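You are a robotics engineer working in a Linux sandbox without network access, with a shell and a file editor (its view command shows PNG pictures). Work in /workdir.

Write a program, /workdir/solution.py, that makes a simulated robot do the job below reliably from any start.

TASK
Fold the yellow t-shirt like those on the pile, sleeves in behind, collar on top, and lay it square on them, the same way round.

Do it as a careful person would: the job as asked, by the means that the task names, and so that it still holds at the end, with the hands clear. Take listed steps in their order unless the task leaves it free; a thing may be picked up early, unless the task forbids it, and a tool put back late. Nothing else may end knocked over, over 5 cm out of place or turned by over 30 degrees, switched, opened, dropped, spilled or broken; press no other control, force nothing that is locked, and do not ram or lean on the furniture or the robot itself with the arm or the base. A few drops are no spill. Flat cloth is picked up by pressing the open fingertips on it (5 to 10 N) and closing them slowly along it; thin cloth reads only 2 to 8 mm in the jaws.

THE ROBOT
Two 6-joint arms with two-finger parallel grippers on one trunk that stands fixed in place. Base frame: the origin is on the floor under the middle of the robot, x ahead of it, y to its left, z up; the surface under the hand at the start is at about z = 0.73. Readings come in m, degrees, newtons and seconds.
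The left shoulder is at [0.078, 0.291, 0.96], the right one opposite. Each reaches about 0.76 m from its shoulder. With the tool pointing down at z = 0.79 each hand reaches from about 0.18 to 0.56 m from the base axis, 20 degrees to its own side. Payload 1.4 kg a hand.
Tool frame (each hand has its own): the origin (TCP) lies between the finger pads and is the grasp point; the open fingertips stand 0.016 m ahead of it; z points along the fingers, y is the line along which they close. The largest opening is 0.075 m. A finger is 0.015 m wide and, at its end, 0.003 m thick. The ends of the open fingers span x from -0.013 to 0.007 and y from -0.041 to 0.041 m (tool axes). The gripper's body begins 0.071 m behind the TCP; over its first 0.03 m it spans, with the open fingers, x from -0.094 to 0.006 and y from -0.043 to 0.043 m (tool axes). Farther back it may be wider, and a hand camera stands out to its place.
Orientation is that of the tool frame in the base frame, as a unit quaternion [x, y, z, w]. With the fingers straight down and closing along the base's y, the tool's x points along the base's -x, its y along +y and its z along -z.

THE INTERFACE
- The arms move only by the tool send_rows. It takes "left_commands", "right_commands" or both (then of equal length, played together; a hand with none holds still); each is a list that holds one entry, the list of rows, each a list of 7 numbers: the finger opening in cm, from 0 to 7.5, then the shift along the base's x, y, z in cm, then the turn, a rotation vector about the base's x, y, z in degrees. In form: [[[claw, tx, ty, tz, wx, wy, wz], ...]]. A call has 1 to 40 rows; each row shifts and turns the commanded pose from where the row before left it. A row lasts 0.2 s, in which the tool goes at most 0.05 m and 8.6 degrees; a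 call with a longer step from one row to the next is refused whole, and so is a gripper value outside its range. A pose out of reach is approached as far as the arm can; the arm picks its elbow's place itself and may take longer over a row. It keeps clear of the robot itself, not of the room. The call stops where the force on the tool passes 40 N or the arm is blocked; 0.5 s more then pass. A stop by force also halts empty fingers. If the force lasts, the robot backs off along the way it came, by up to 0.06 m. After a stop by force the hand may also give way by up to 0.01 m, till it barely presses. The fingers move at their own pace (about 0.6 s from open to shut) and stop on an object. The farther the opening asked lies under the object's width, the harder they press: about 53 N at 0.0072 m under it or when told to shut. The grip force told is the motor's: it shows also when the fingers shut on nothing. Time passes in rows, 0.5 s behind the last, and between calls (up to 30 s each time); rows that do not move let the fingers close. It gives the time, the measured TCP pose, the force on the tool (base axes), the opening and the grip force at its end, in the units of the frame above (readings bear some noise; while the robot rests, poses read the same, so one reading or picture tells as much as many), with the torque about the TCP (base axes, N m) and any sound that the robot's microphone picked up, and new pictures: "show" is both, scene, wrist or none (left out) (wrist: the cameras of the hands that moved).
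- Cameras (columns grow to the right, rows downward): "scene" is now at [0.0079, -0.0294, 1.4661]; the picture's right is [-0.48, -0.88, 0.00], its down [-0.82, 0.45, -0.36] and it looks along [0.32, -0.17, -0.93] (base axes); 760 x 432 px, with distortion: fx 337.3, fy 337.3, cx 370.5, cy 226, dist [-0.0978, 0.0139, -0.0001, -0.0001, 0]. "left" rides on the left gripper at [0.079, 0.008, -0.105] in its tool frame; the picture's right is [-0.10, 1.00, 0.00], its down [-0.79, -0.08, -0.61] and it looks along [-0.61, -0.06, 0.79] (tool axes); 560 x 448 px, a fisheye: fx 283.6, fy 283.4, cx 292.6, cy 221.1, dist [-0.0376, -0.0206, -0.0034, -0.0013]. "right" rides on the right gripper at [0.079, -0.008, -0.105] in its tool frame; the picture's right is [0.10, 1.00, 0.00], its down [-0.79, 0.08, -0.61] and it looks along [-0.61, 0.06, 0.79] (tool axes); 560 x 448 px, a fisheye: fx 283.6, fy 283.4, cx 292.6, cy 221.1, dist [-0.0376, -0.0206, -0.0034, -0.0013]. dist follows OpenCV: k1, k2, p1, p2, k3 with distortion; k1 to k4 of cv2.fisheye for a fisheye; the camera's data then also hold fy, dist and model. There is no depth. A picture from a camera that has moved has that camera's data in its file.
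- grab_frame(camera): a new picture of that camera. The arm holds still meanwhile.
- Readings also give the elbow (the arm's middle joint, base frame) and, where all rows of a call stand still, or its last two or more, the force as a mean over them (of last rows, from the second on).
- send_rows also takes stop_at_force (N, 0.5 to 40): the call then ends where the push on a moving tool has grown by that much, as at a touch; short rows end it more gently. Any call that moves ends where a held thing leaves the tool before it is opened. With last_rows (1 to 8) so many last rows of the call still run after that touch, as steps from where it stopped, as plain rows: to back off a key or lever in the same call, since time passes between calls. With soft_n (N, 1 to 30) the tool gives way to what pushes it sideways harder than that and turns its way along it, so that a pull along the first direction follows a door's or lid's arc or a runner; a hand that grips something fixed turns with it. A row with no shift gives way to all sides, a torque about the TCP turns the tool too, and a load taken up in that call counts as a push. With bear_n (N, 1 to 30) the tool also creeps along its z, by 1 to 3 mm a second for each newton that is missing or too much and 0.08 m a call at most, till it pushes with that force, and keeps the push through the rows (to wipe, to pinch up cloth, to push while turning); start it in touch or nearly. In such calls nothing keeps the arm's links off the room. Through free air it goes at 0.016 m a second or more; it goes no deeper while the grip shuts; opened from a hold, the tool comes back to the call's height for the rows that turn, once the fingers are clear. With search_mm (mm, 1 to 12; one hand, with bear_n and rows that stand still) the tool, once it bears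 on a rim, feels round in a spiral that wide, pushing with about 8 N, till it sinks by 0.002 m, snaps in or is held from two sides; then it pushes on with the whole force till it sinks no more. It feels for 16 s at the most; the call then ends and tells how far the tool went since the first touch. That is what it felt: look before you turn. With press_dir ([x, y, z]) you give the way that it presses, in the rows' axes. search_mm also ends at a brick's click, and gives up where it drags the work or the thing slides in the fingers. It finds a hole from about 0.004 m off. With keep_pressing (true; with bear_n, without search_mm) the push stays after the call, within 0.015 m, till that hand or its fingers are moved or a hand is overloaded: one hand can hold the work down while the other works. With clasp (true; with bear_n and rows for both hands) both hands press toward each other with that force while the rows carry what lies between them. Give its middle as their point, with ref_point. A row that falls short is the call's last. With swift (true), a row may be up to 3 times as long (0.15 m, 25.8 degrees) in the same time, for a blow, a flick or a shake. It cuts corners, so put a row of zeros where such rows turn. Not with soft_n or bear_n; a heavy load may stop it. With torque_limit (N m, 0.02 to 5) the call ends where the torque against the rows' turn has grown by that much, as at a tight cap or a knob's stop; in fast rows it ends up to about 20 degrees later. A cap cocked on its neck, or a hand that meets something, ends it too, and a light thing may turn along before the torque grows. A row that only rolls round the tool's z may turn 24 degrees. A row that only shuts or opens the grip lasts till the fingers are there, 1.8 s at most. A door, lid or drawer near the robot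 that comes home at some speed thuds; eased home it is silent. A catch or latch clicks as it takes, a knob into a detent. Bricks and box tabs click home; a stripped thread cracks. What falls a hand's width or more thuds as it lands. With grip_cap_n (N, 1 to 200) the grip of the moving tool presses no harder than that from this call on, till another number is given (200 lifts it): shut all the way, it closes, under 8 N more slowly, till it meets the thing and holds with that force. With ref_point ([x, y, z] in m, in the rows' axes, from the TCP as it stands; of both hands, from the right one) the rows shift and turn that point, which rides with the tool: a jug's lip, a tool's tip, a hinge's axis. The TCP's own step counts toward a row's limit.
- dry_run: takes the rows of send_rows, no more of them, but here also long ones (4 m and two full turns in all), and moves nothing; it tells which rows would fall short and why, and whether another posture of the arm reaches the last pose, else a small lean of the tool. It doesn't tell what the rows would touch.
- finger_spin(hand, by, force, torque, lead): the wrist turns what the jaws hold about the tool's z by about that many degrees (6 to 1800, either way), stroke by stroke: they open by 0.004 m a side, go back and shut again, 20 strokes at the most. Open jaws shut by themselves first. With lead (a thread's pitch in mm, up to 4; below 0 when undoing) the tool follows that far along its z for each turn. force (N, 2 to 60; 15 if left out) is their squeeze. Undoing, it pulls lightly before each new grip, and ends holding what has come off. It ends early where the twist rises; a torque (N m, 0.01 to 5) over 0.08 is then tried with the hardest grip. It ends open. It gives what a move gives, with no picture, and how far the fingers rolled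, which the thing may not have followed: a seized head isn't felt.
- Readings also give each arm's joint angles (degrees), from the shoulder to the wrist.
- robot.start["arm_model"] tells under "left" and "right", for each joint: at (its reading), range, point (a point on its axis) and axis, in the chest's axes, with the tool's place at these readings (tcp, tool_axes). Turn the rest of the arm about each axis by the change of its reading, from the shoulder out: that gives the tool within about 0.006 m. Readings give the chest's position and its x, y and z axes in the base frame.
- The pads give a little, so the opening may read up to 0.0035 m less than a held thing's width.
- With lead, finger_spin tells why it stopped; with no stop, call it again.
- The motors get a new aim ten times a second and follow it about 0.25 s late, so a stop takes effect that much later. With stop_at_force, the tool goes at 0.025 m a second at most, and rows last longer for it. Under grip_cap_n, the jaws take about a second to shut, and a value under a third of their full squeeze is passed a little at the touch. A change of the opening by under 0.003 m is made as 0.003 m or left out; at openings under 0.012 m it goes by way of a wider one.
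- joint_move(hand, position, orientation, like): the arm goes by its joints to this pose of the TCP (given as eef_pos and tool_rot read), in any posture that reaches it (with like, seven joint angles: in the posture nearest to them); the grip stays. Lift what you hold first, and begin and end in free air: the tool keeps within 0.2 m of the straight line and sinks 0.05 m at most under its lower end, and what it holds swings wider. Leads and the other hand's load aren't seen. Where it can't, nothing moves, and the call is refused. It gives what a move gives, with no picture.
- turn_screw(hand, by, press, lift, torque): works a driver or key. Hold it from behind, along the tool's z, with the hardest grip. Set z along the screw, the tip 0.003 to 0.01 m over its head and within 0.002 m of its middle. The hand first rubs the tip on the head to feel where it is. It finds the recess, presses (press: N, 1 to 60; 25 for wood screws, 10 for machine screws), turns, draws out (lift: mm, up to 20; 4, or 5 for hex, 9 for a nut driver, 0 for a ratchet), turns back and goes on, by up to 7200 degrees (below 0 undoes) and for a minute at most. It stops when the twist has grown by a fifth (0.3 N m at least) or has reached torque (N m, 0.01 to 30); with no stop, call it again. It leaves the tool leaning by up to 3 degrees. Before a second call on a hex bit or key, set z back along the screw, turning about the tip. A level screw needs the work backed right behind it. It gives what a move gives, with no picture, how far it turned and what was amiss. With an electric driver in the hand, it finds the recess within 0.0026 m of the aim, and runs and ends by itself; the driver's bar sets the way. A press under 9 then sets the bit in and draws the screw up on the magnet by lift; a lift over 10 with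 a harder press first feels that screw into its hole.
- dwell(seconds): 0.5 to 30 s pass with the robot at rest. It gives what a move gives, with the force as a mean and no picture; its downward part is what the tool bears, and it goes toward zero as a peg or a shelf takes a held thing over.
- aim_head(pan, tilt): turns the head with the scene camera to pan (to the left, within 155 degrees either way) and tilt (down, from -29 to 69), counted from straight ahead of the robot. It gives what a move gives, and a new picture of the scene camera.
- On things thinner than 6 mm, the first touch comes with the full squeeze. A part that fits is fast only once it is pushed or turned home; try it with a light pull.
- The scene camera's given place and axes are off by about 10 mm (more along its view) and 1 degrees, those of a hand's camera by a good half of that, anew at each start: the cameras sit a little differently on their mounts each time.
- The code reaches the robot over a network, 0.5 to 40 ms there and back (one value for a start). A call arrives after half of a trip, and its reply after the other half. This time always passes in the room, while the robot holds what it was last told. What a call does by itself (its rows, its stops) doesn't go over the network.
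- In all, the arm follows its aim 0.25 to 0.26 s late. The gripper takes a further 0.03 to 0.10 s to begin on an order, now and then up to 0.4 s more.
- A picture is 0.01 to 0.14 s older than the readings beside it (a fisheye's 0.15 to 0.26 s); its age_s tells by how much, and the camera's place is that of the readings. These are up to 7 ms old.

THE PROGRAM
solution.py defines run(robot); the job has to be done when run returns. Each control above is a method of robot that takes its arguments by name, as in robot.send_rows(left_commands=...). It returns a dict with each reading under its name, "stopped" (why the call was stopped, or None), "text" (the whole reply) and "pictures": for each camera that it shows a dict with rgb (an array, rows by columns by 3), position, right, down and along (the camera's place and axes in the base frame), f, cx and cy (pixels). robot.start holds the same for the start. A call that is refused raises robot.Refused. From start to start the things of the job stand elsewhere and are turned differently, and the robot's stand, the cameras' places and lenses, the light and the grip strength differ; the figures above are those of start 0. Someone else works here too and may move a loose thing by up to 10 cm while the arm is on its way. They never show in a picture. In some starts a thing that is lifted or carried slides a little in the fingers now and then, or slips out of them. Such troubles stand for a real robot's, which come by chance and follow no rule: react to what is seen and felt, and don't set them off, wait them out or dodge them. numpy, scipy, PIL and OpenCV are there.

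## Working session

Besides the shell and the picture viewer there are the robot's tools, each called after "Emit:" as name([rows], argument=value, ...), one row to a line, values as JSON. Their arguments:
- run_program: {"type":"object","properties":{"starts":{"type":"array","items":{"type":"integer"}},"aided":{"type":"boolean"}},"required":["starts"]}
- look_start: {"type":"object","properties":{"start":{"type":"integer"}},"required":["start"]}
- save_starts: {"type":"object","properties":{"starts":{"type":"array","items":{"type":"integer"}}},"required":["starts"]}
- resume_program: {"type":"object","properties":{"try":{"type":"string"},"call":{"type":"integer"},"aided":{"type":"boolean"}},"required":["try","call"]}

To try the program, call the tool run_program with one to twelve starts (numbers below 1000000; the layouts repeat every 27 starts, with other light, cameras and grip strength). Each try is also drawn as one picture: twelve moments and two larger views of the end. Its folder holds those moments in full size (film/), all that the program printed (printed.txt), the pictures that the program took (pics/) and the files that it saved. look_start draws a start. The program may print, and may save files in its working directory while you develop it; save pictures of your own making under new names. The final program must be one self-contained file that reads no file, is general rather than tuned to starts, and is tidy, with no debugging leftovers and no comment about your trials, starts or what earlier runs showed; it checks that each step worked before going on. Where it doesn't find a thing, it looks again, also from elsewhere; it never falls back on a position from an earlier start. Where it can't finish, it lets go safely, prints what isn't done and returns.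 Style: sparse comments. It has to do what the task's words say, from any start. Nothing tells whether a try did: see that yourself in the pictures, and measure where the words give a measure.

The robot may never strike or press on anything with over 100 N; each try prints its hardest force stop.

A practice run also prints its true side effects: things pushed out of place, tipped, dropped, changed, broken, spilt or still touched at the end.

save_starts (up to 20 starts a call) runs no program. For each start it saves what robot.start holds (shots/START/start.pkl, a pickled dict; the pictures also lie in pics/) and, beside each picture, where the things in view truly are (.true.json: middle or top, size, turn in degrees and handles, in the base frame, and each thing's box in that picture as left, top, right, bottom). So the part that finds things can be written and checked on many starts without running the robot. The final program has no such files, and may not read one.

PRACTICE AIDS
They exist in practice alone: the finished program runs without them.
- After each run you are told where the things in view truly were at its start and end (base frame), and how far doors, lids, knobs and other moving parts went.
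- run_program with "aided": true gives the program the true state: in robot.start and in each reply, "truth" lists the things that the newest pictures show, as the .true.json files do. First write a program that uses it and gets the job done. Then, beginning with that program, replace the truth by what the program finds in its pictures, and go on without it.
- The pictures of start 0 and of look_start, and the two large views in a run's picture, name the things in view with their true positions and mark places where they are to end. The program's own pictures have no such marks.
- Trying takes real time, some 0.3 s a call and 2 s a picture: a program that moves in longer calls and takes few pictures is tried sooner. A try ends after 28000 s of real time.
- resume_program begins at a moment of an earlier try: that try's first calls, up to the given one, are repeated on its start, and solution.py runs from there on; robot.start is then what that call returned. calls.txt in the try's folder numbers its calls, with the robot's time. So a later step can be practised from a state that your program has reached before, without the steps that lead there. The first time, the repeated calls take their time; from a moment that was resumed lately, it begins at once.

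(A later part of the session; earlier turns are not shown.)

Emit:
run_program(starts=[432,433,434,435,436,437,438,439,440,441,442,443], aided=false)

```text
start 432: the program ran to its end; ended at 150 s after 55 calls; force stops 0; side effects: none; picture: runs/054_start432/film.png
truly, at the start (base frame, m): yellow t-shirt middle [0.416, -0.025, 0.732], its own corners (two of the hem, then the upper outer ends) [[0.218, 0.134, 0.732], [0.204, -0.167, 0.732], [0.507, -0.26, 0.733], [0.527, 0.2, 0.733]], the middle of its top edge [0.596, -0.033, 0.732], 100% lying open; checked towel middle [0.256, -0.441, 0.752], its own corners [[0.225, -0.335, 0.731], [0.184, -0.404, 0.731], [0.321, -0.559, 0.731], [0.336, -0.385, 0.737]], 22% lying open; folded yellow t-shirt middle [0.483, 0.358, 0.76], turned -74.0 degrees; folded yellow t-shirt middle [0.475, 0.364, 0.74], turned -77.0 degrees; teal tray middle [0.522, -0.46, 0.742], turned -90.0 degrees
truly, at the end (base frame, m): yellow t-shirt middle [0.478, 0.323, 0.784], its own corners (two of the hem, then the upper outer ends) [[0.532, 0.373, 0.776], [0.539, 0.317, 0.779], [0.536, 0.372, 0.781], [0.538, 0.313, 0.782]], the middle of its top edge [0.581, 0.344, 0.772], 29% lying open; checked towel middle [0.256, -0.441, 0.752], its own corners [[0.225, -0.335, 0.731], [0.184, -0.404, 0.731], [0.321, -0.559, 0.731], [0.336, -0.385, 0.737]], 22% lying open; folded yellow t-shirt middle [0.494, 0.324, 0.76], turned -78.0 degrees; folded yellow t-shirt middle [0.487, 0.331, 0.74], turned -80.0 degrees; second window handle middle [0.679, -0.244, 1.327], turned to 0.0 degrees (shut 0.0, open 90.0); teal tray middle [0.522, -0.46, 0.742], turned -90.0 degrees
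truly, parts that move: second window handle turns from 0 (shut) to 90 (open) degrees: 0 at the start, 0 to 0 on the way, 0 at the end

start 433: the program ran to its end; ended at 128 s after 47 calls; force stops 0; side effects: none; picture: runs/054_start433/film.png
truly, at the start (base frame, m): yellow t-shirt middle [0.476, -0.083, 0.732], its own corners (two of the hem, then the upper outer ends) [[0.302, 0.102, 0.732], [0.247, -0.194, 0.732], [0.533, -0.328, 0.733], [0.617, 0.125, 0.733]], the middle of its top edge [0.653, -0.116, 0.732], 100% lying open; checked towel middle [0.356, -0.492, 0.752], its own corners [[0.325, -0.385, 0.731], [0.284, -0.454, 0.731], [0.421, -0.609, 0.731], [0.436, -0.435, 0.737]], 22% lying open; folded yellow t-shirt middle [0.499, 0.364, 0.76], turned -117.0 degrees; folded yellow t-shirt middle [0.491, 0.371, 0.74], turned -119.0 degrees
truly, at the end (base frame, m): yellow t-shirt middle [0.486, 0.372, 0.784], its own corners (two of the hem, then the upper outer ends) [[0.575, 0.386, 0.778], [0.547, 0.321, 0.772], [0.532, 0.384, 0.777], [0.511, 0.409, 0.799]], the middle of its top edge [0.579, 0.331, 0.772], 28% lying open; checked towel middle [0.356, -0.492, 0.752], its own corners [[0.325, -0.385, 0.731], [0.284, -0.454, 0.731], [0.421, -0.609, 0.731], [0.436, -0.435, 0.737]], 22% lying open; folded yellow t-shirt middle [0.499, 0.363, 0.76], turned -117.0 degrees; folded yellow t-shirt middle [0.49, 0.37, 0.74], turned -119.0 degrees
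truly, parts that move: door lever turns from 0 (shut) to 40 (open) degrees: -0 at the start, -0 to -0 on the way, -0 at the end

start 434: the program ran to its end; ended at 154 s after 52 calls; force stops 0; side effects: none; picture: runs/054_start434/film.png
truly, at the start (base frame, m): yellow t-shirt middle [0.426, 0.018, 0.732], its own corners (two of the hem, then the upper outer ends) [[0.195, 0.125, 0.732], [0.255, -0.17, 0.732], [0.57, -0.188, 0.733], [0.479, 0.263, 0.733]], the middle of its top edge [0.602, 0.053, 0.732], 100% lying open; folded yellow t-shirt middle [0.348, 0.448, 0.76], turned -83.0 degrees; folded yellow t-shirt middle [0.342, 0.455, 0.74], turned -86.0 degrees; checked towel middle [0.306, -0.391, 0.752], its own corners [[0.275, -0.285, 0.731], [0.234, -0.354, 0.731], [0.371, -0.509, 0.731], [0.386, -0.335, 0.737]], 22% lying open
truly, at the end (base frame, m): yellow t-shirt middle [0.345, 0.429, 0.784], its own corners (two of the hem, then the upper outer ends) [[0.418, 0.474, 0.776], [0.429, 0.415, 0.776], [0.384, 0.389, 0.789], [0.383, 0.423, 0.788]], the middle of its top edge [0.444, 0.442, 0.772], 27% lying open; checked towel middle [0.306, -0.391, 0.752], its own corners [[0.275, -0.285, 0.731], [0.234, -0.354, 0.731], [0.371, -0.509, 0.731], [0.386, -0.335, 0.737]], 22% lying open; folded yellow t-shirt middle [0.353, 0.435, 0.76], turned -82.0 degrees; folded yellow t-shirt middle [0.347, 0.439, 0.74], turned -85.0 degrees; teal tray middle [0.572, -0.41, 0.742], turned -90.0 degrees

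start 435: the program ran to its end; ended at 124 s after 47 calls; force stops 0; side effects: none; picture: runs/054_start435/film.png
truly, at the start (base frame, m): yellow t-shirt middle [0.403, -0.061, 0.732], its own corners (two of the hem, then the upper outer ends) [[0.194, 0.084, 0.732], [0.202, -0.217, 0.732], [0.51, -0.288, 0.733], [0.497, 0.172, 0.733]], the middle of its top edge [0.583, -0.056, 0.732], 100% lying open; folded yellow t-shirt middle [0.376, 0.347, 0.76], turned -85.0 degrees; folded yellow t-shirt middle [0.37, 0.352, 0.74], turned -88.0 degrees; checked towel middle [0.256, -0.441, 0.752], its own corners [[0.225, -0.335, 0.731], [0.184, -0.404, 0.731], [0.321, -0.559, 0.731], [0.336, -0.385, 0.737]], 22% lying open; teal tray middle [0.522, -0.46, 0.742], turned -90.0 degrees
truly, at the end (base frame, m): yellow t-shirt middle [0.366, 0.348, 0.784], its own corners (two of the hem, then the upper outer ends) [[0.43, 0.418, 0.779], [0.434, 0.324, 0.777], [0.418, 0.378, 0.781], [0.429, 0.34, 0.778]], the middle of its top edge [0.466, 0.357, 0.772], 29% lying open; folded yellow t-shirt middle [0.376, 0.347, 0.76], turned -85.0 degrees; folded yellow t-shirt middle [0.37, 0.352, 0.74], turned -88.0 degrees; checked towel middle [0.256, -0.441, 0.752], its own corners [[0.225, -0.335, 0.731], [0.184, -0.404, 0.731], [0.321, -0.559, 0.731], [0.336, -0.385, 0.737]], 22% lying open; teal tray middle [0.522, -0.46, 0.742], turned -90.0 degrees

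start 436: the program ran to its end; ended at 122 s after 47 calls; force stops 0; side effects: none; picture: runs/054_start436/film.png
truly, at the start (base frame, m): yellow t-shirt middle [0.401, -0.084, 0.732], its own corners (two of the hem, then the upper outer ends) [[0.202, 0.074, 0.732], [0.19, -0.227, 0.732], [0.493, -0.318, 0.733], [0.51, 0.142, 0.733]], the middle of its top edge [0.581, -0.091, 0.732], 100% lying open; checked towel middle [0.256, -0.541, 0.752], its own corners [[0.225, -0.435, 0.731], [0.184, -0.504, 0.731], [0.321, -0.659, 0.731], [0.336, -0.485, 0.737]], 22% lying open; folded yellow t-shirt middle [0.351, 0.29, 0.76], turned -82.0 degrees; folded yellow t-shirt middle [0.344, 0.297, 0.74], turned -85.0 degrees; teal tray middle [0.522, -0.56, 0.742], turned -90.0 degrees
truly, at the end (base frame, m): yellow t-shirt middle [0.344, 0.287, 0.785], its own corners (two of the hem, then the upper outer ends) [[0.414, 0.327, 0.776], [0.416, 0.286, 0.784], [0.393, 0.289, 0.782], [0.391, 0.312, 0.79]], the middle of its top edge [0.432, 0.308, 0.775], 27% lying open; folded yellow t-shirt middle [0.351, 0.29, 0.76], turned -82.0 degrees; folded yellow t-shirt middle [0.344, 0.297, 0.74], turned -85.0 degrees; checked towel middle [0.256, -0.541, 0.752], its own corners [[0.225, -0.435, 0.731], [0.184, -0.504, 0.731], [0.321, -0.659, 0.731], [0.336, -0.485, 0.737]], 22% lying open
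truly, parts that move: second window handle turns from 0 (shut) to 90 (open) degrees: 0 at the start, 0 to 0 on the way, 0 at the end

start 437: the program ran to its end; ended at 125 s after 46 calls; force stops 0; side effects: none; picture: runs/054_start437/film.png
truly, at the start (base frame, m): yellow t-shirt middle [0.382, -0.122, 0.732], its own corners (two of the hem, then the upper outer ends) [[0.17, 0.019, 0.732], [0.184, -0.282, 0.732], [0.493, -0.347, 0.733], [0.472, 0.113, 0.733]], the middle of its top edge [0.562, -0.114, 0.732], 100% lying open; folded yellow t-shirt middle [0.356, 0.284, 0.76], turned -103.0 degrees; folded yellow t-shirt middle [0.349, 0.289, 0.74], turned -106.0 degrees; checked towel middle [0.306, -0.541, 0.752], its own corners [[0.275, -0.435, 0.731], [0.234, -0.504, 0.731], [0.371, -0.659, 0.731], [0.386, -0.485, 0.737]], 22% lying open
truly, at the end (base frame, m): yellow t-shirt middle [0.346, 0.288, 0.785], its own corners (two of the hem, then the upper outer ends) [[0.418, 0.318, 0.778], [0.406, 0.231, 0.777], [0.401, 0.313, 0.784], [0.397, 0.32, 0.785]], the middle of its top edge [0.445, 0.284, 0.772], 27% lying open; folded yellow t-shirt middle [0.356, 0.284, 0.76], turned -103.0 degrees; folded yellow t-shirt middle [0.349, 0.289, 0.74], turned -106.0 degrees; checked towel middle [0.306, -0.541, 0.752], its own corners [[0.275, -0.435, 0.731], [0.234, -0.504, 0.731], [0.371, -0.659, 0.731], [0.386, -0.485, 0.737]], 22% lying open
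truly, parts that move: door lever turns from 0 (shut) to 40 (open) degrees: -0 at the start, -0 to -0 on the way, -0 at the end

start 438: the program ran to its end; ended at 154 s after 52 calls; force stops 0; side effects: none; picture: runs/054_start438/film.png
truly, at the start (base frame, m): yellow t-shirt middle [0.382, 0.021, 0.732], its own corners (two of the hem, then the upper outer ends) [[0.18, 0.176, 0.732], [0.174, -0.125, 0.733], [0.478, -0.212, 0.733], [0.488, 0.249, 0.733]], the middle of its top edge [0.562, 0.017, 0.732], 100% lying open; checked towel middle [0.257, -0.391, 0.752], its own corners [[0.225, -0.285, 0.731], [0.184, -0.354, 0.731], [0.321, -0.508, 0.731], [0.336, -0.335, 0.737]], 22% lying open; folded yellow t-shirt middle [0.408, 0.45, 0.76], turned -84.0 degrees; folded yellow t-shirt middle [0.401, 0.457, 0.74], turned -87.0 degrees; teal tray middle [0.522, -0.41, 0.742], turned -90.0 degrees
truly, at the end (base frame, m): yellow t-shirt middle [0.41, 0.437, 0.786], its own corners (two of the hem, then the upper outer ends) [[0.483, 0.47, 0.78], [0.48, 0.41, 0.78], [0.461, 0.471, 0.781], [0.473, 0.405, 0.786]], the middle of its top edge [0.511, 0.437, 0.772], 27% lying open; checked towel middle [0.257, -0.391, 0.752], its own corners [[0.225, -0.285, 0.731], [0.184, -0.354, 0.731], [0.321, -0.508, 0.731], [0.336, -0.335, 0.737]], 22% lying open; folded yellow t-shirt middle [0.415, 0.434, 0.76], turned -84.0 degrees; folded yellow t-shirt middle [0.409, 0.437, 0.74], turned -86.0 degrees; teal tray middle [0.522, -0.41, 0.742], turned -90.0 degrees

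start 439: the program ran to its end; ended at 128 s after 46 calls; force stops 0; side effects: none; picture: runs/054_start439/film.png
truly, at the start (base frame, m): yellow t-shirt middle [0.492, -0.072, 0.732], its own corners (two of the hem, then the upper outer ends) [[0.271, 0.054, 0.732], [0.306, -0.245, 0.732], [0.619, -0.289, 0.733], [0.565, 0.169, 0.733]], the middle of its top edge [0.671, -0.051, 0.732], 100% lying open; checked towel middle [0.356, -0.492, 0.752], its own corners [[0.325, -0.385, 0.731], [0.284, -0.454, 0.731], [0.421, -0.609, 0.731], [0.436, -0.435, 0.737]], 22% lying open; folded yellow t-shirt middle [0.512, 0.317, 0.76], turned -104.0 degrees; folded yellow t-shirt middle [0.505, 0.323, 0.74], turned -107.0 degrees
truly, at the end (base frame, m): yellow t-shirt middle [0.504, 0.316, 0.784], its own corners (two of the hem, then the upper outer ends) [[0.585, 0.353, 0.777], [0.548, 0.259, 0.78], [0.568, 0.341, 0.784], [0.552, 0.291, 0.783]], the middle of its top edge [0.6, 0.281, 0.772], 28% lying open; checked towel middle [0.356, -0.492, 0.752], its own corners [[0.325, -0.385, 0.731], [0.284, -0.454, 0.731], [0.421, -0.609, 0.731], [0.436, -0.435, 0.737]], 22% lying open; folded yellow t-shirt middle [0.512, 0.317, 0.76], turned -104.0 degrees; folded yellow t-shirt middle [0.505, 0.322, 0.74], turned -107.0 degrees
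truly, parts that move: door lever turns from 0 (shut) to 40 (open) degrees: -0 at the start, -0 to -0 on the way, -0 at the end

start 440: the program ran to its end; ended at 152 s after 52 calls; force stops 0; side effects: none; picture: runs/054_start440/film.png
truly, at the start (base frame, m): yellow t-shirt middle [0.425, 0.026, 0.732], its own corners (two of the hem, then the upper outer ends) [[0.216, 0.171, 0.732], [0.224, -0.13, 0.732], [0.532, -0.201, 0.733], [0.519, 0.259, 0.733]], the middle of its top edge [0.605, 0.031, 0.732], 100% lying open; folded yellow t-shirt middle [0.388, 0.383, 0.76], turned -67.0 degrees; folded yellow t-shirt middle [0.38, 0.389, 0.74], turned -70.0 degrees; checked towel middle [0.256, -0.441, 0.752], its own corners [[0.225, -0.335, 0.731], [0.184, -0.404, 0.731], [0.321, -0.559, 0.731], [0.336, -0.385, 0.737]], 22% lying open; teal tray middle [0.522, -0.46, 0.742], turned -90.0 degrees
truly, at the end (base frame, m): yellow t-shirt middle [0.392, 0.353, 0.784], its own corners (two of the hem, then the upper outer ends) [[0.463, 0.421, 0.778], [0.475, 0.344, 0.776], [0.435, 0.398, 0.78], [0.435, 0.331, 0.784]], the middle of its top edge [0.476, 0.401, 0.775], 26% lying open; folded yellow t-shirt middle [0.398, 0.363, 0.76], turned -70.0 degrees; folded yellow t-shirt middle [0.39, 0.368, 0.74], turned -72.0 degrees; checked towel middle [0.256, -0.441, 0.752], its own corners [[0.225, -0.335, 0.731], [0.184, -0.404, 0.731], [0.321, -0.559, 0.731], [0.336, -0.385, 0.737]], 22% lying open; teal tray middle [0.522, -0.46, 0.742], turned -90.0 degrees

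start 441: the program ran to its end; ended at 139 s after 49 calls; force stops 0; side effects: none; picture: runs/054_start441/film.png
truly, at the start (base frame, m): yellow t-shirt middle [0.455, -0.098, 0.732], its own corners (two of the hem, then the upper outer ends) [[0.229, 0.019, 0.732], [0.275, -0.279, 0.732], [0.59, -0.31, 0.733], [0.519, 0.145, 0.733]], the middle of its top edge [0.633, -0.071, 0.732], 100% lying open; checked towel middle [0.306, -0.541, 0.752], its own corners [[0.275, -0.435, 0.731], [0.234, -0.504, 0.731], [0.371, -0.659, 0.731], [0.386, -0.485, 0.737]], 22% lying open; folded yellow t-shirt middle [0.529, 0.25, 0.76], turned -74.0 degrees; folded yellow t-shirt middle [0.521, 0.256, 0.74], turned -77.0 degrees
truly, at the end (base frame, m): yellow t-shirt middle [0.525, 0.226, 0.785], its own corners (two of the hem, then the upper outer ends) [[0.591, 0.265, 0.777], [0.594, 0.192, 0.78], [0.553, 0.244, 0.787], [0.558, 0.243, 0.785]], the middle of its top edge [0.622, 0.238, 0.772], 30% lying open; folded yellow t-shirt middle [0.535, 0.224, 0.76], turned -82.0 degrees; checked towel middle [0.306, -0.541, 0.752], its own corners [[0.275, -0.435, 0.731], [0.234, -0.504, 0.731], [0.371, -0.659, 0.731], [0.386, -0.485, 0.737]], 22% lying open; folded yellow t-shirt middle [0.528, 0.231, 0.74], turned -85.0 degrees; door lever middle [0.039, 0.622, 1.021], turned to -0.0 degrees (shut 0.0, open 40.0)
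truly, parts that move: door lever turns from 0 (shut) to 40 (open) degrees: -0 at the start, -0 to -0 on the way, -0 at the end; second window handle turns from 0 (shut) to 90 (open) degrees: 0 at the start, 0 to 0 on the way, 0 at the end

start 442: the program ran to its end; ended at 137 s after 49 calls; force stops 0; side effects: none; picture: runs/054_start442/film.png
truly, at the start (base frame, m): yellow t-shirt middle [0.411, -0.02, 0.732], its own corners (two of the hem, then the upper outer ends) [[0.209, 0.135, 0.732], [0.202, -0.166, 0.732], [0.506, -0.253, 0.733], [0.517, 0.208, 0.733]], the middle of its top edge [0.591, -0.024, 0.732], 100% lying open; folded yellow t-shirt middle [0.394, 0.407, 0.76], turned -96.0 degrees; folded yellow t-shirt middle [0.388, 0.412, 0.74], turned -99.0 degrees; checked towel middle [0.256, -0.441, 0.752], its own corners [[0.225, -0.335, 0.731], [0.184, -0.404, 0.731], [0.321, -0.559, 0.731], [0.336, -0.385, 0.737]], 22% lying open
truly, at the end (base frame, m): yellow t-shirt middle [0.377, 0.379, 0.785], its own corners (two of the hem, then the upper outer ends) [[0.442, 0.413, 0.775], [0.428, 0.341, 0.773], [0.439, 0.387, 0.772], [0.408, 0.413, 0.79]], the middle of its top edge [0.481, 0.348, 0.772], 30% lying open; folded yellow t-shirt middle [0.388, 0.378, 0.76], turned -104.0 degrees; folded yellow t-shirt middle [0.38, 0.383, 0.74], turned -107.0 degrees; checked towel middle [0.256, -0.441, 0.752], its own corners [[0.225, -0.335, 0.731], [0.184, -0.404, 0.731], [0.321, -0.559, 0.731], [0.336, -0.385, 0.737]], 22% lying open; second window handle middle [0.679, -0.244, 1.327], turned to 0.0 degrees (shut 0.0, open 90.0); teal tray middle [0.522, -0.46, 0.742], turned -90.0 degrees
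truly, parts that move: second window handle turns from 0 (shut) to 90 (open) degrees: 0 at the start, 0 to 0 on the way, 0 at the end

start 443: the program ran to its end; ended at 120 s after 46 calls; force stops 0; side effects: none; picture: runs/054_start443/film.png
truly, at the start (base frame, m): yellow t-shirt middle [0.382, -0.053, 0.732], its own corners (two of the hem, then the upper outer ends) [[0.171, 0.089, 0.732], [0.183, -0.212, 0.732], [0.492, -0.279, 0.733], [0.473, 0.181, 0.733]], the middle of its top edge [0.562, -0.045, 0.732], 100% lying open; checked towel middle [0.306, -0.491, 0.752], its own corners [[0.275, -0.385, 0.731], [0.234, -0.454, 0.731], [0.371, -0.609, 0.731], [0.386, -0.435, 0.737]], 22% lying open; teal tray middle [0.572, -0.51, 0.742], turned -90.0 degrees; folded yellow t-shirt middle [0.422, 0.313, 0.76], turned -75.0 degrees; folded yellow t-shirt middle [0.415, 0.32, 0.74], turned -77.0 degrees
truly, at the end (base frame, m): yellow t-shirt middle [0.412, 0.313, 0.784], its own corners (two of the hem, then the upper outer ends) [[0.475, 0.366, 0.776], [0.483, 0.294, 0.78], [0.447, 0.338, 0.787], [0.447, 0.355, 0.788]], the middle of its top edge [0.508, 0.348, 0.772], 28% lying open; folded yellow t-shirt middle [0.422, 0.313, 0.76], turned -75.0 degrees; folded yellow t-shirt middle [0.415, 0.32, 0.74], turned -77.0 degrees; checked towel middle [0.306, -0.491, 0.752], its own corners [[0.275, -0.385, 0.731], [0.234, -0.454, 0.731], [0.371, -0.609, 0.731], [0.386, -0.435, 0.737]], 22% lying open
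truly, parts that move: second window handle turns from 0 (shut) to 90 (open) degrees: 0 at the start, 0 to 0 on the way, 0 at the end
```

```bash
cd /workdir && cat > T054.txt <<'E'
432 0.478 0.323 0.581 0.344 0.494 0.324 -78 0.487 0.331 -80 0.483 0.358 -74
433 0.486 0.372 0.579 0.331 0.499 0.363 -117 0.49 0.37 -119 0.499 0.364 -117
434 0.345 0.429 0.444 0.442 0.353 0.435 -82 0.347 0.439 -85 0.348 0.448 -83
435 0.366 0.348 0.466 0.357 0.376 0.347 -85 0.37 0.352 -88 0.376 0.347 -85
436 0.344 0.287 0.432 0.308 0.351 0.29 -82 0.344 0.297 -85 0.351 0.29 -82
437 0.346 0.288 0.445 0.284 0.356 0.284 -103 0.349 0.289 -106 0.356 0.284 -103
438 0.41 0.437 0.511 0.437 0.415 0.434 -84 0.409 0.437 -86 0.408 0.45 -84
439 0.504 0.316 0.6 0.281 0.512 0.317 -104 0.505 0.322 -107 0.512 0.317 -104
440 0.392 0.353 0.476 0.401 0.398 0.363 -70 0.39 0.368 -72 0.388 0.383 -67
441 0.525 0.226 0.622 0.238 0.535 0.224 -82 0.528 0.231 -85 0.529 0.25 -74
442 0.377 0.379 0.481 0.348 0.388 0.378 -104 0.38 0.383 -107 0.394 0.407 -96
443 0.412 0.313 0.508 0.348 0.422 0.313 -75 0.415 0.32 -77 0.422 0.313 -75
E
python3 fin.py 054; for s in 432 433 434 435 436 437 438 439 440 441 442 443; do echo "== $s"; cat runs/054_start$s/printed.txt; done; cat ev.py
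```

```text
432 centre  -16    2  neck   89    1  axis   -0 deg | vs lower  -10   -6 | pile moved  36 mm  -4 deg
433 centre  -16    2  neck   86    8  axis    3 deg | vs lower   -4   -0 | pile moved   1 mm   0 deg
434 centre   -9   -5  neck   91   -6  axis   -1 deg | vs lower   -3  -10 | pile moved  14 mm   1 deg
435 centre  -10    2  neck   91    2  axis    0 deg | vs lower   -4   -4 | pile moved   0 mm   0 deg
436 centre   -7   -2  neck   83    7  axis    5 deg | vs lower   -1  -10 | pile moved   0 mm   0 deg
437 centre  -11    2  neck   87   20  axis   11 deg | vs lower   -3   -2 | pile moved   0 mm   0 deg
438 centre   -5    4  neck   96   -7  axis   -6 deg | vs lower    1   -0 | pile moved  17 mm   0 deg
439 centre   -8   -3  neck   94  -14  axis   -6 deg | vs lower    1   -6 | pile moved   0 mm   0 deg
440 centre   -9   -7  neck   86    9  axis   10 deg | vs lower   -3  -15 | pile moved  22 mm  -3 deg
441 centre  -10    3  neck   88    2  axis   -1 deg | vs lower   -3   -5 | pile moved  27 mm  -8 deg
442 centre  -11   -2  neck   97   -7  axis   -3 deg | vs lower   -2   -5 | pile moved  30 mm  -8 deg
443 centre  -10    3  neck   92   12  axis    5 deg | vs lower   -4   -6 | pile moved   0 mm   0 deg
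== 432
== 433
== 434
== 435
== 436
== 437
== 438
== 439
== 440
== 441
== 442
== 443
import sys,glob,json,numpy as np,cv2
from PIL import Image,ImageDraw
import solution as So
from st import cam,norm
run=sys.argv[1]; S=sys.argv[2].split(',')
T={l.split()[0]:np.array(l.split()[1:],float) for l in open(f'T{run}.txt') if l.strip()}
n=450; W=Image.new('RGB',(4*n,n*((len(S)+1)//2)))
for i,s in enumerate(S):
    x=T[s]; P=sorted(glob.glob(f'runs/{run}_start{s}/pics/*_scene.png'))
    for k,p in enumerate(P[-1:]):
        c=cam(p); px=So.project(c,np.array([[x[4],x[5],0.78]]))[0]; r=62
        a=cv2.getRectSubPix(c['rgb'],(2*r,2*r),(float(px[0]),float(px[1]))); a=cv2.resize(a,(n,n),interpolation=cv2.INTER_CUBIC)
        im=Image.fromarray(norm(a)); ImageDraw.Draw(im).text((3,3),s,fill='red'); W.paste(im,((i%2*2)*n,i//2*n))
    f=sorted(glob.glob(f'runs/{run}_start{s}/film/*.png'))[-1]; b=np.array(Image.open(f).convert('RGB'))
    k=b.shape[1]/c['rgb'].shape[1]
    a=cv2.getRectSubPix(b,(int(2*r*k),int(2*r*k)),(float(px[0]*k),float(px[1]*k))); a=cv2.resize(a,(n,n),interpolation=cv2.INTER_CUBIC)
    W.paste(Image.fromarray(norm(a)),((i%2*2+1)*n,i//2*n))
W.save('v/b.png')
```

View /workdir/v/a.png

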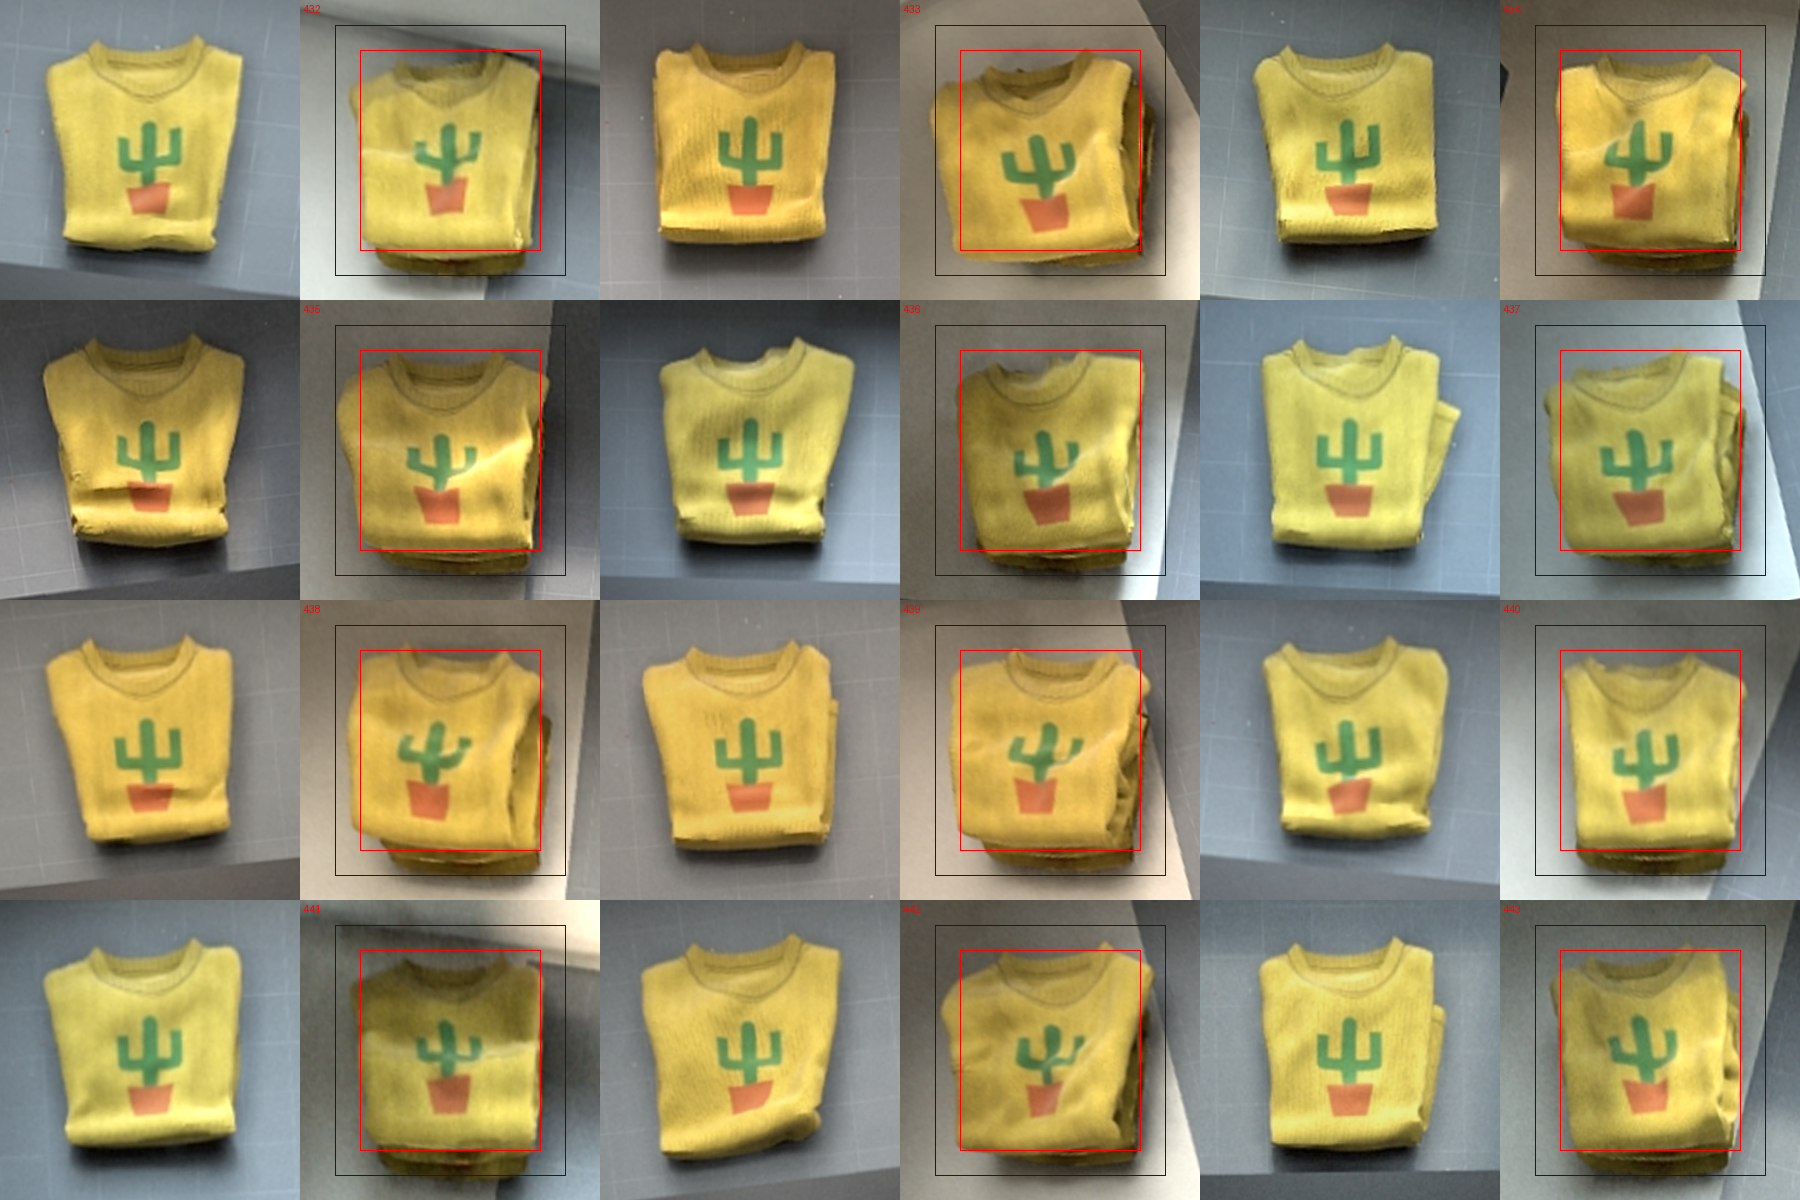

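```bash
cd /workdir && python3 - <<'E'
import numpy as np
T={l.split()[0]:np.array(l.split()[1:],float) for l in open('T054.txt')}
C={'432':[[0.532,0.373],[0.539,0.317],[0.536,0.372],[0.538,0.313]],
'433':[[0.575,0.386],[0.547,0.321],[0.532,0.384],[0.511,0.409]],
'434':[[0.418,0.474],[0.429,0.415],[0.384,0.389],[0.383,0.423]],
'435':[[0.43,0.418],[0.434,0.324],[0.418,0.378],[0.429,0.34]],
'436':[[0.414,0.327],[0.416,0.286],[0.393,0.289],[0.391,0.312]],
'437':[[0.418,0.318],[0.406,0.231],[0.401,0.313],[0.397,0.32]],
'438':[[0.483,0.47],[0.48,0.41],[0.461,0.471],[0.473,0.405]],
'439':[[0.585,0.353],[0.548,0.259],[0.568,0.341],[0.552,0.291]],
'440':[[0.463,0.421],[0.475,0.344],[0.435,0.398],[0.435,0.331]],
'441':[[0.591,0.265],[0.594,0.192],[0.553,0.244],[0.558,0.243]],
'442':[[0.442,0.413],[0.428,0.341],[0.439,0.387],[0.408,0.413]],
'443':[[0.475,0.366],[0.483,0.294],[0.447,0.338],[0.447,0.355]]}
for s,x in T.items():
    a=np.radians(x[6]+90); u=np.array([np.cos(a),np.sin(a)]); v=np.array([-u[1],u[0]])
    print(s,[(int(round((np.array(c)-x[4:6])@u*1000)),int(round((np.array(c)-x[4:6])@v*1000))) for c in C[s]])
E
python3 ev.py 054 432,433,435,437,442,443
```

```text
432 [(47, 40), (43, -16), (51, 38), (41, -20)]
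433 [(57, 55), (62, -16), (20, 34), (-10, 46)]
434 [(70, 30), (72, -30), (24, -50), (28, -16)]
435 [(60, 66), (56, -28), (45, 27), (52, -12)]
436 [(68, 28), (64, -13), (41, -7), (43, 16)]
437 [(53, 47), (61, -40), (37, 38), (32, 44)]
438 [(71, 29), (62, -31), (50, 32), (55, -35)]
439 [(62, 53), (49, -48), (49, 37), (45, -16)]
440 [(81, 32), (66, -44), (47, 20), (24, -43)]
441 [(61, 33), (54, -40), (21, 17), (25, 16)]
442 [(44, 47), (48, -26), (47, 21), (11, 39)]
443 [(65, 37), (54, -34), (31, 18), (35, 34)]
```

View /workdir/v/b.png

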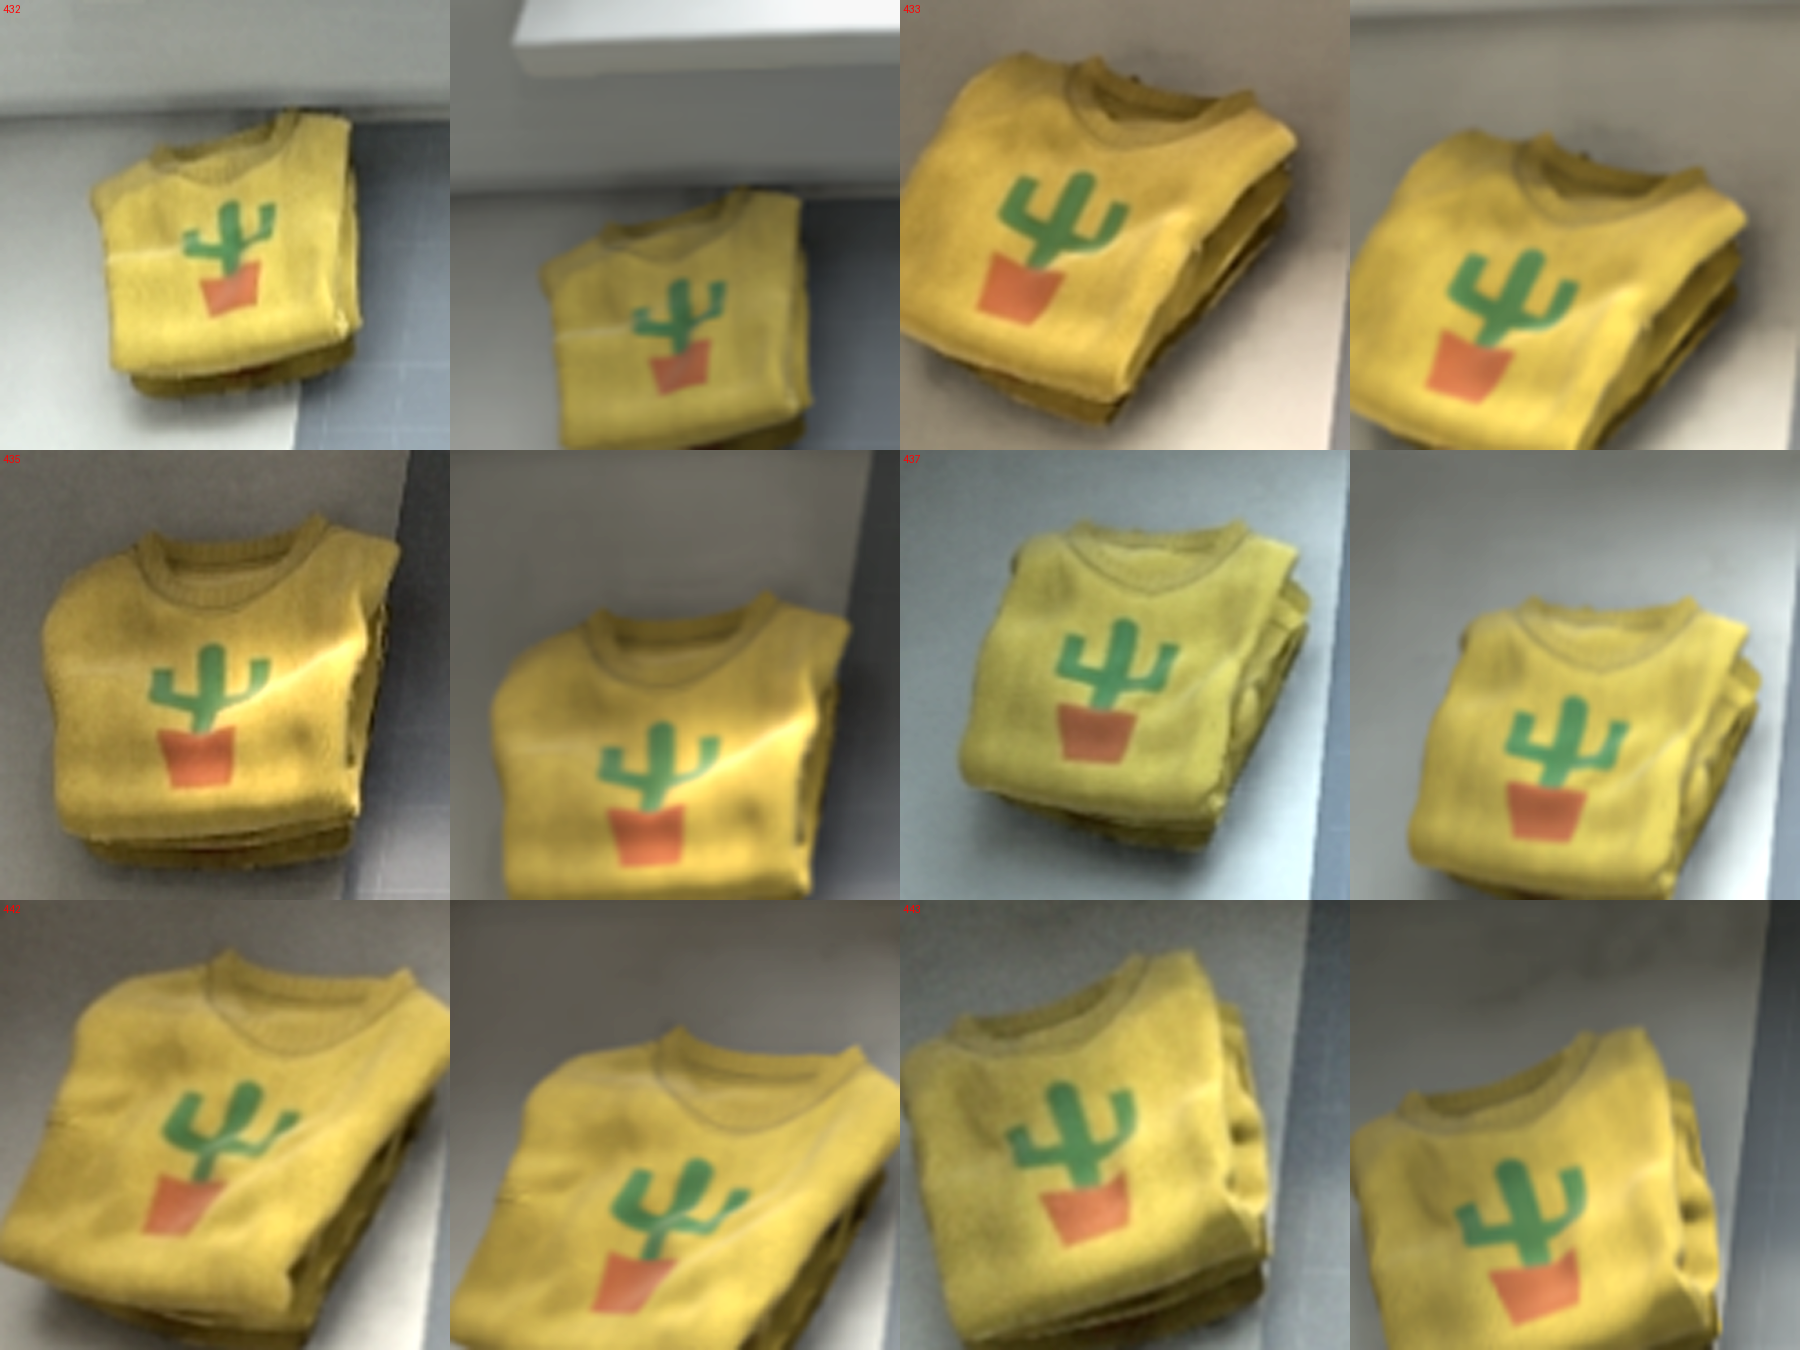

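View /workdir/runs/054_start437/film.png

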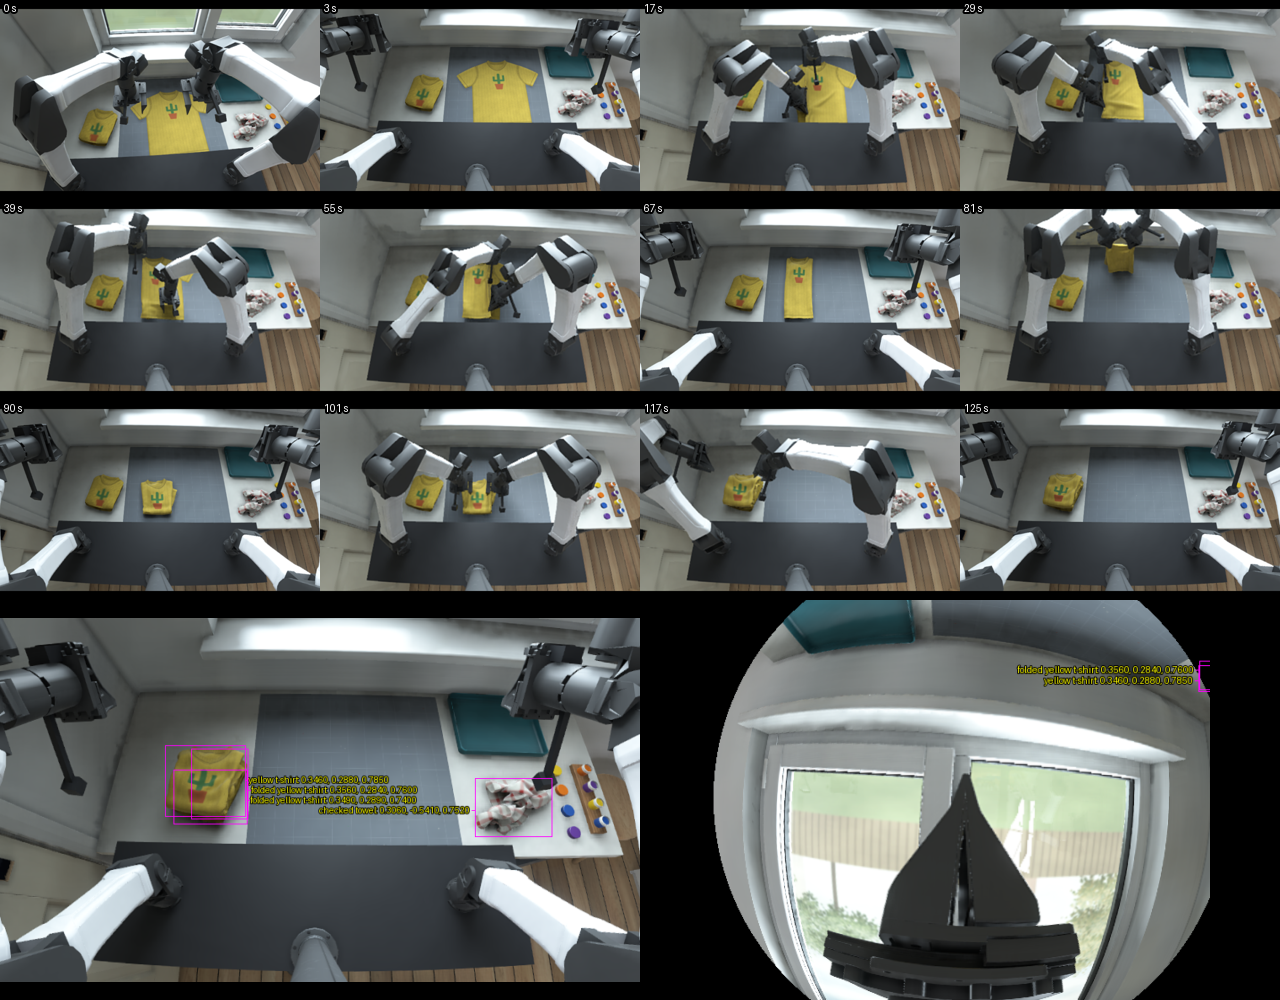

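```bash
cd /workdir && cat fin.py; echo ------; grep -n "#" solution.py; echo ------; grep -nE "open\(|truth|pickle|imwrite|\.save\(|np\.load|import |print\(|DEBUG|debug" solution.py; cmp solution.py final_054.py && echo same
```

```text
import sys,glob,json,pickle,numpy as np,cv2,lib
from PIL import Image,ImageDraw
import solution as So
run=sys.argv[1]; rows=[l.split() for l in open(f'T{run}.txt') if l.strip()]
def cam(p):
    c=json.load(open(p[:-4]+'.json')); c={k:np.array(v) if isinstance(v,list) else v for k,v in c.items()}; c['rgb']=np.array(Image.open(p).convert('RGB')); return c
def norm(a):
    a=a.astype(float); return np.clip((a/np.percentile(a,98))**0.9*235,0,255).astype('u1')
n=300; w=0.15; W=Image.new('RGB',(6*n,4*n))
def top(c,F,z):
    g=(np.arange(n)+0.5)/n*2*w-w; U,V=np.meshgrid(-g,-g,indexing='ij'); P=F.origin+U[...,None]*F.e+V[...,None]*F.n; P[...,2]=z
    px=So.project(c,P).astype('f4'); return cv2.remap(np.ascontiguousarray(c['rgb']),px[...,0],px[...,1],cv2.INTER_CUBIC)
for i,r in enumerate(rows):
    s=r[0]; x=np.array(r[1:],float); F=So.Frame(x[4:6],x[6]+90); H=So.Frame(x[10:12],x[12]+90); Lo=So.Frame(x[7:9],x[9]+90)
    c,nk=F.local(x[0:2])*1000,F.local(x[2:4])*1000
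    print(s,'centre %4.0f %4.0f  neck %4.0f %4.0f  axis %4.0f deg | vs lower %4.0f %4.0f | pile moved %3.0f mm %3.0f deg'%(*c,*nk,np.degrees(np.arctan2(nk[1]-c[1],nk[0]-c[0])),*(Lo.local(x[0:2])*1000),F.distance(H)*1000,F.heading-H.heading))
    P=sorted(glob.glob(f'runs/{run}_start{s}/pics/*_scene.png'))
    class R: start=pickle.load(open('shots/0/start.pkl','rb'))
    j=So.Job(R); j.scene=cam(P[2]); j.survey()
    # picture after the half fold: first with a short garment
    half=None
    for p in P[3:]:
        j.scene=cam(p)
        try:
            if j.half_is_under(0): half=p; break
        except Exception: pass
    if half:
        c2=cam(half); c2['position']=c2['position']+j.eye
        W.paste(Image.fromarray(norm(top(c2,j.mark.moved(0.005),0.742))),(i%3*2*n,i//3*n))
    c2=cam(P[-1]); c2['position']=c2['position']+j.eye
    # set the picture on the true frame by the pile's print at the start
    j.scene=cam(P[2]); j.survey(); off=j.room.pile.origin-H.origin
    im=Image.fromarray(norm(top(c2,So.Frame(F.origin+off,F.heading),0.785))); D=ImageDraw.Draw(im); k=n/(2*w)
    for m,col in ((0,'red'),(0.025,'blue')): D.rectangle([n/2-(0.09+m)*k,n/2-(0.1+m)*k,n/2+(0.09+m)*k,n/2+(0.1+m)*k],outline=col)
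    D.text((3,3),s,fill='red'); W.paste(im,(i%3*2*n+n,i//3*n))
W.save('v/a.png')
------
83:# ---------------------------------------------------------------- the arms' shape and reach
301:# ---------------------------------------------------------------- seeing
529:# ---------------------------------------------------------------- the job
531:LOOKOUTS = [(0, 69, 0.33), (14, 69, 0.42), (-10, 64, 0.42)]  # head pan, head tilt, hands' distance from the middle
532:UPRIGHT, CARRYING, PUSHING = (1.5, 1, 30), (4, 3, 0.5), (6, 3, 2)  # how firmly yaw, tilt and lean are kept
534:CREASES = ((0.0675, 0.079), (0.072, 0.0835))  # first and second side: from the middle, at the shoulder and at the hem
535:HALF_FOLD = 0.182  # from the hem
536:CARRY_GRIP = 0.11  # from the half fold
537:LAYING = ((-0.037, 0.11), (-0.017, 0.068), (0.005, 0.042), (0.003, 0.022))  # along and above the pile
541:STRETCHED = A([-0.008, -0.005, 0])  # the right arm falls short when it reaches across
553:    # ---- looking
659:    # ---- gripping
698:    # ---- the sides
749:        # The hand at the hem grips first and leans away, to make room for the other arm.
780:    # ---- the lower half
816:    # ---- the pile
849:            # Pushed on its side, this pile heads for the wall: one nudge at most.
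925:            # The last stretch is shut in one go, from rest, so that the fingers squeeze fully.
937:                # One hand has room to reach farther in once the other leans away.
979:        # A right hand that leans, or rolls as it reaches across, sets the cloth down a little aside.
1058:    # ---- the whole
------
2:import cv2
3:import numpy as np
4:from scipy.ndimage import binary_fill_holes, map_coordinates
5:from scipy.optimize import least_squares
6:from scipy.spatial.transform import Rotation as Rot
1028:    def top_print(self):
1035:        pile, top = self.room.pile, self.top_print()
1051:            before = self.top_print()
1053:            after = self.top_print()
1109:            print(f"Not done: {', '.join(job.todo)} ({why})")
same
```

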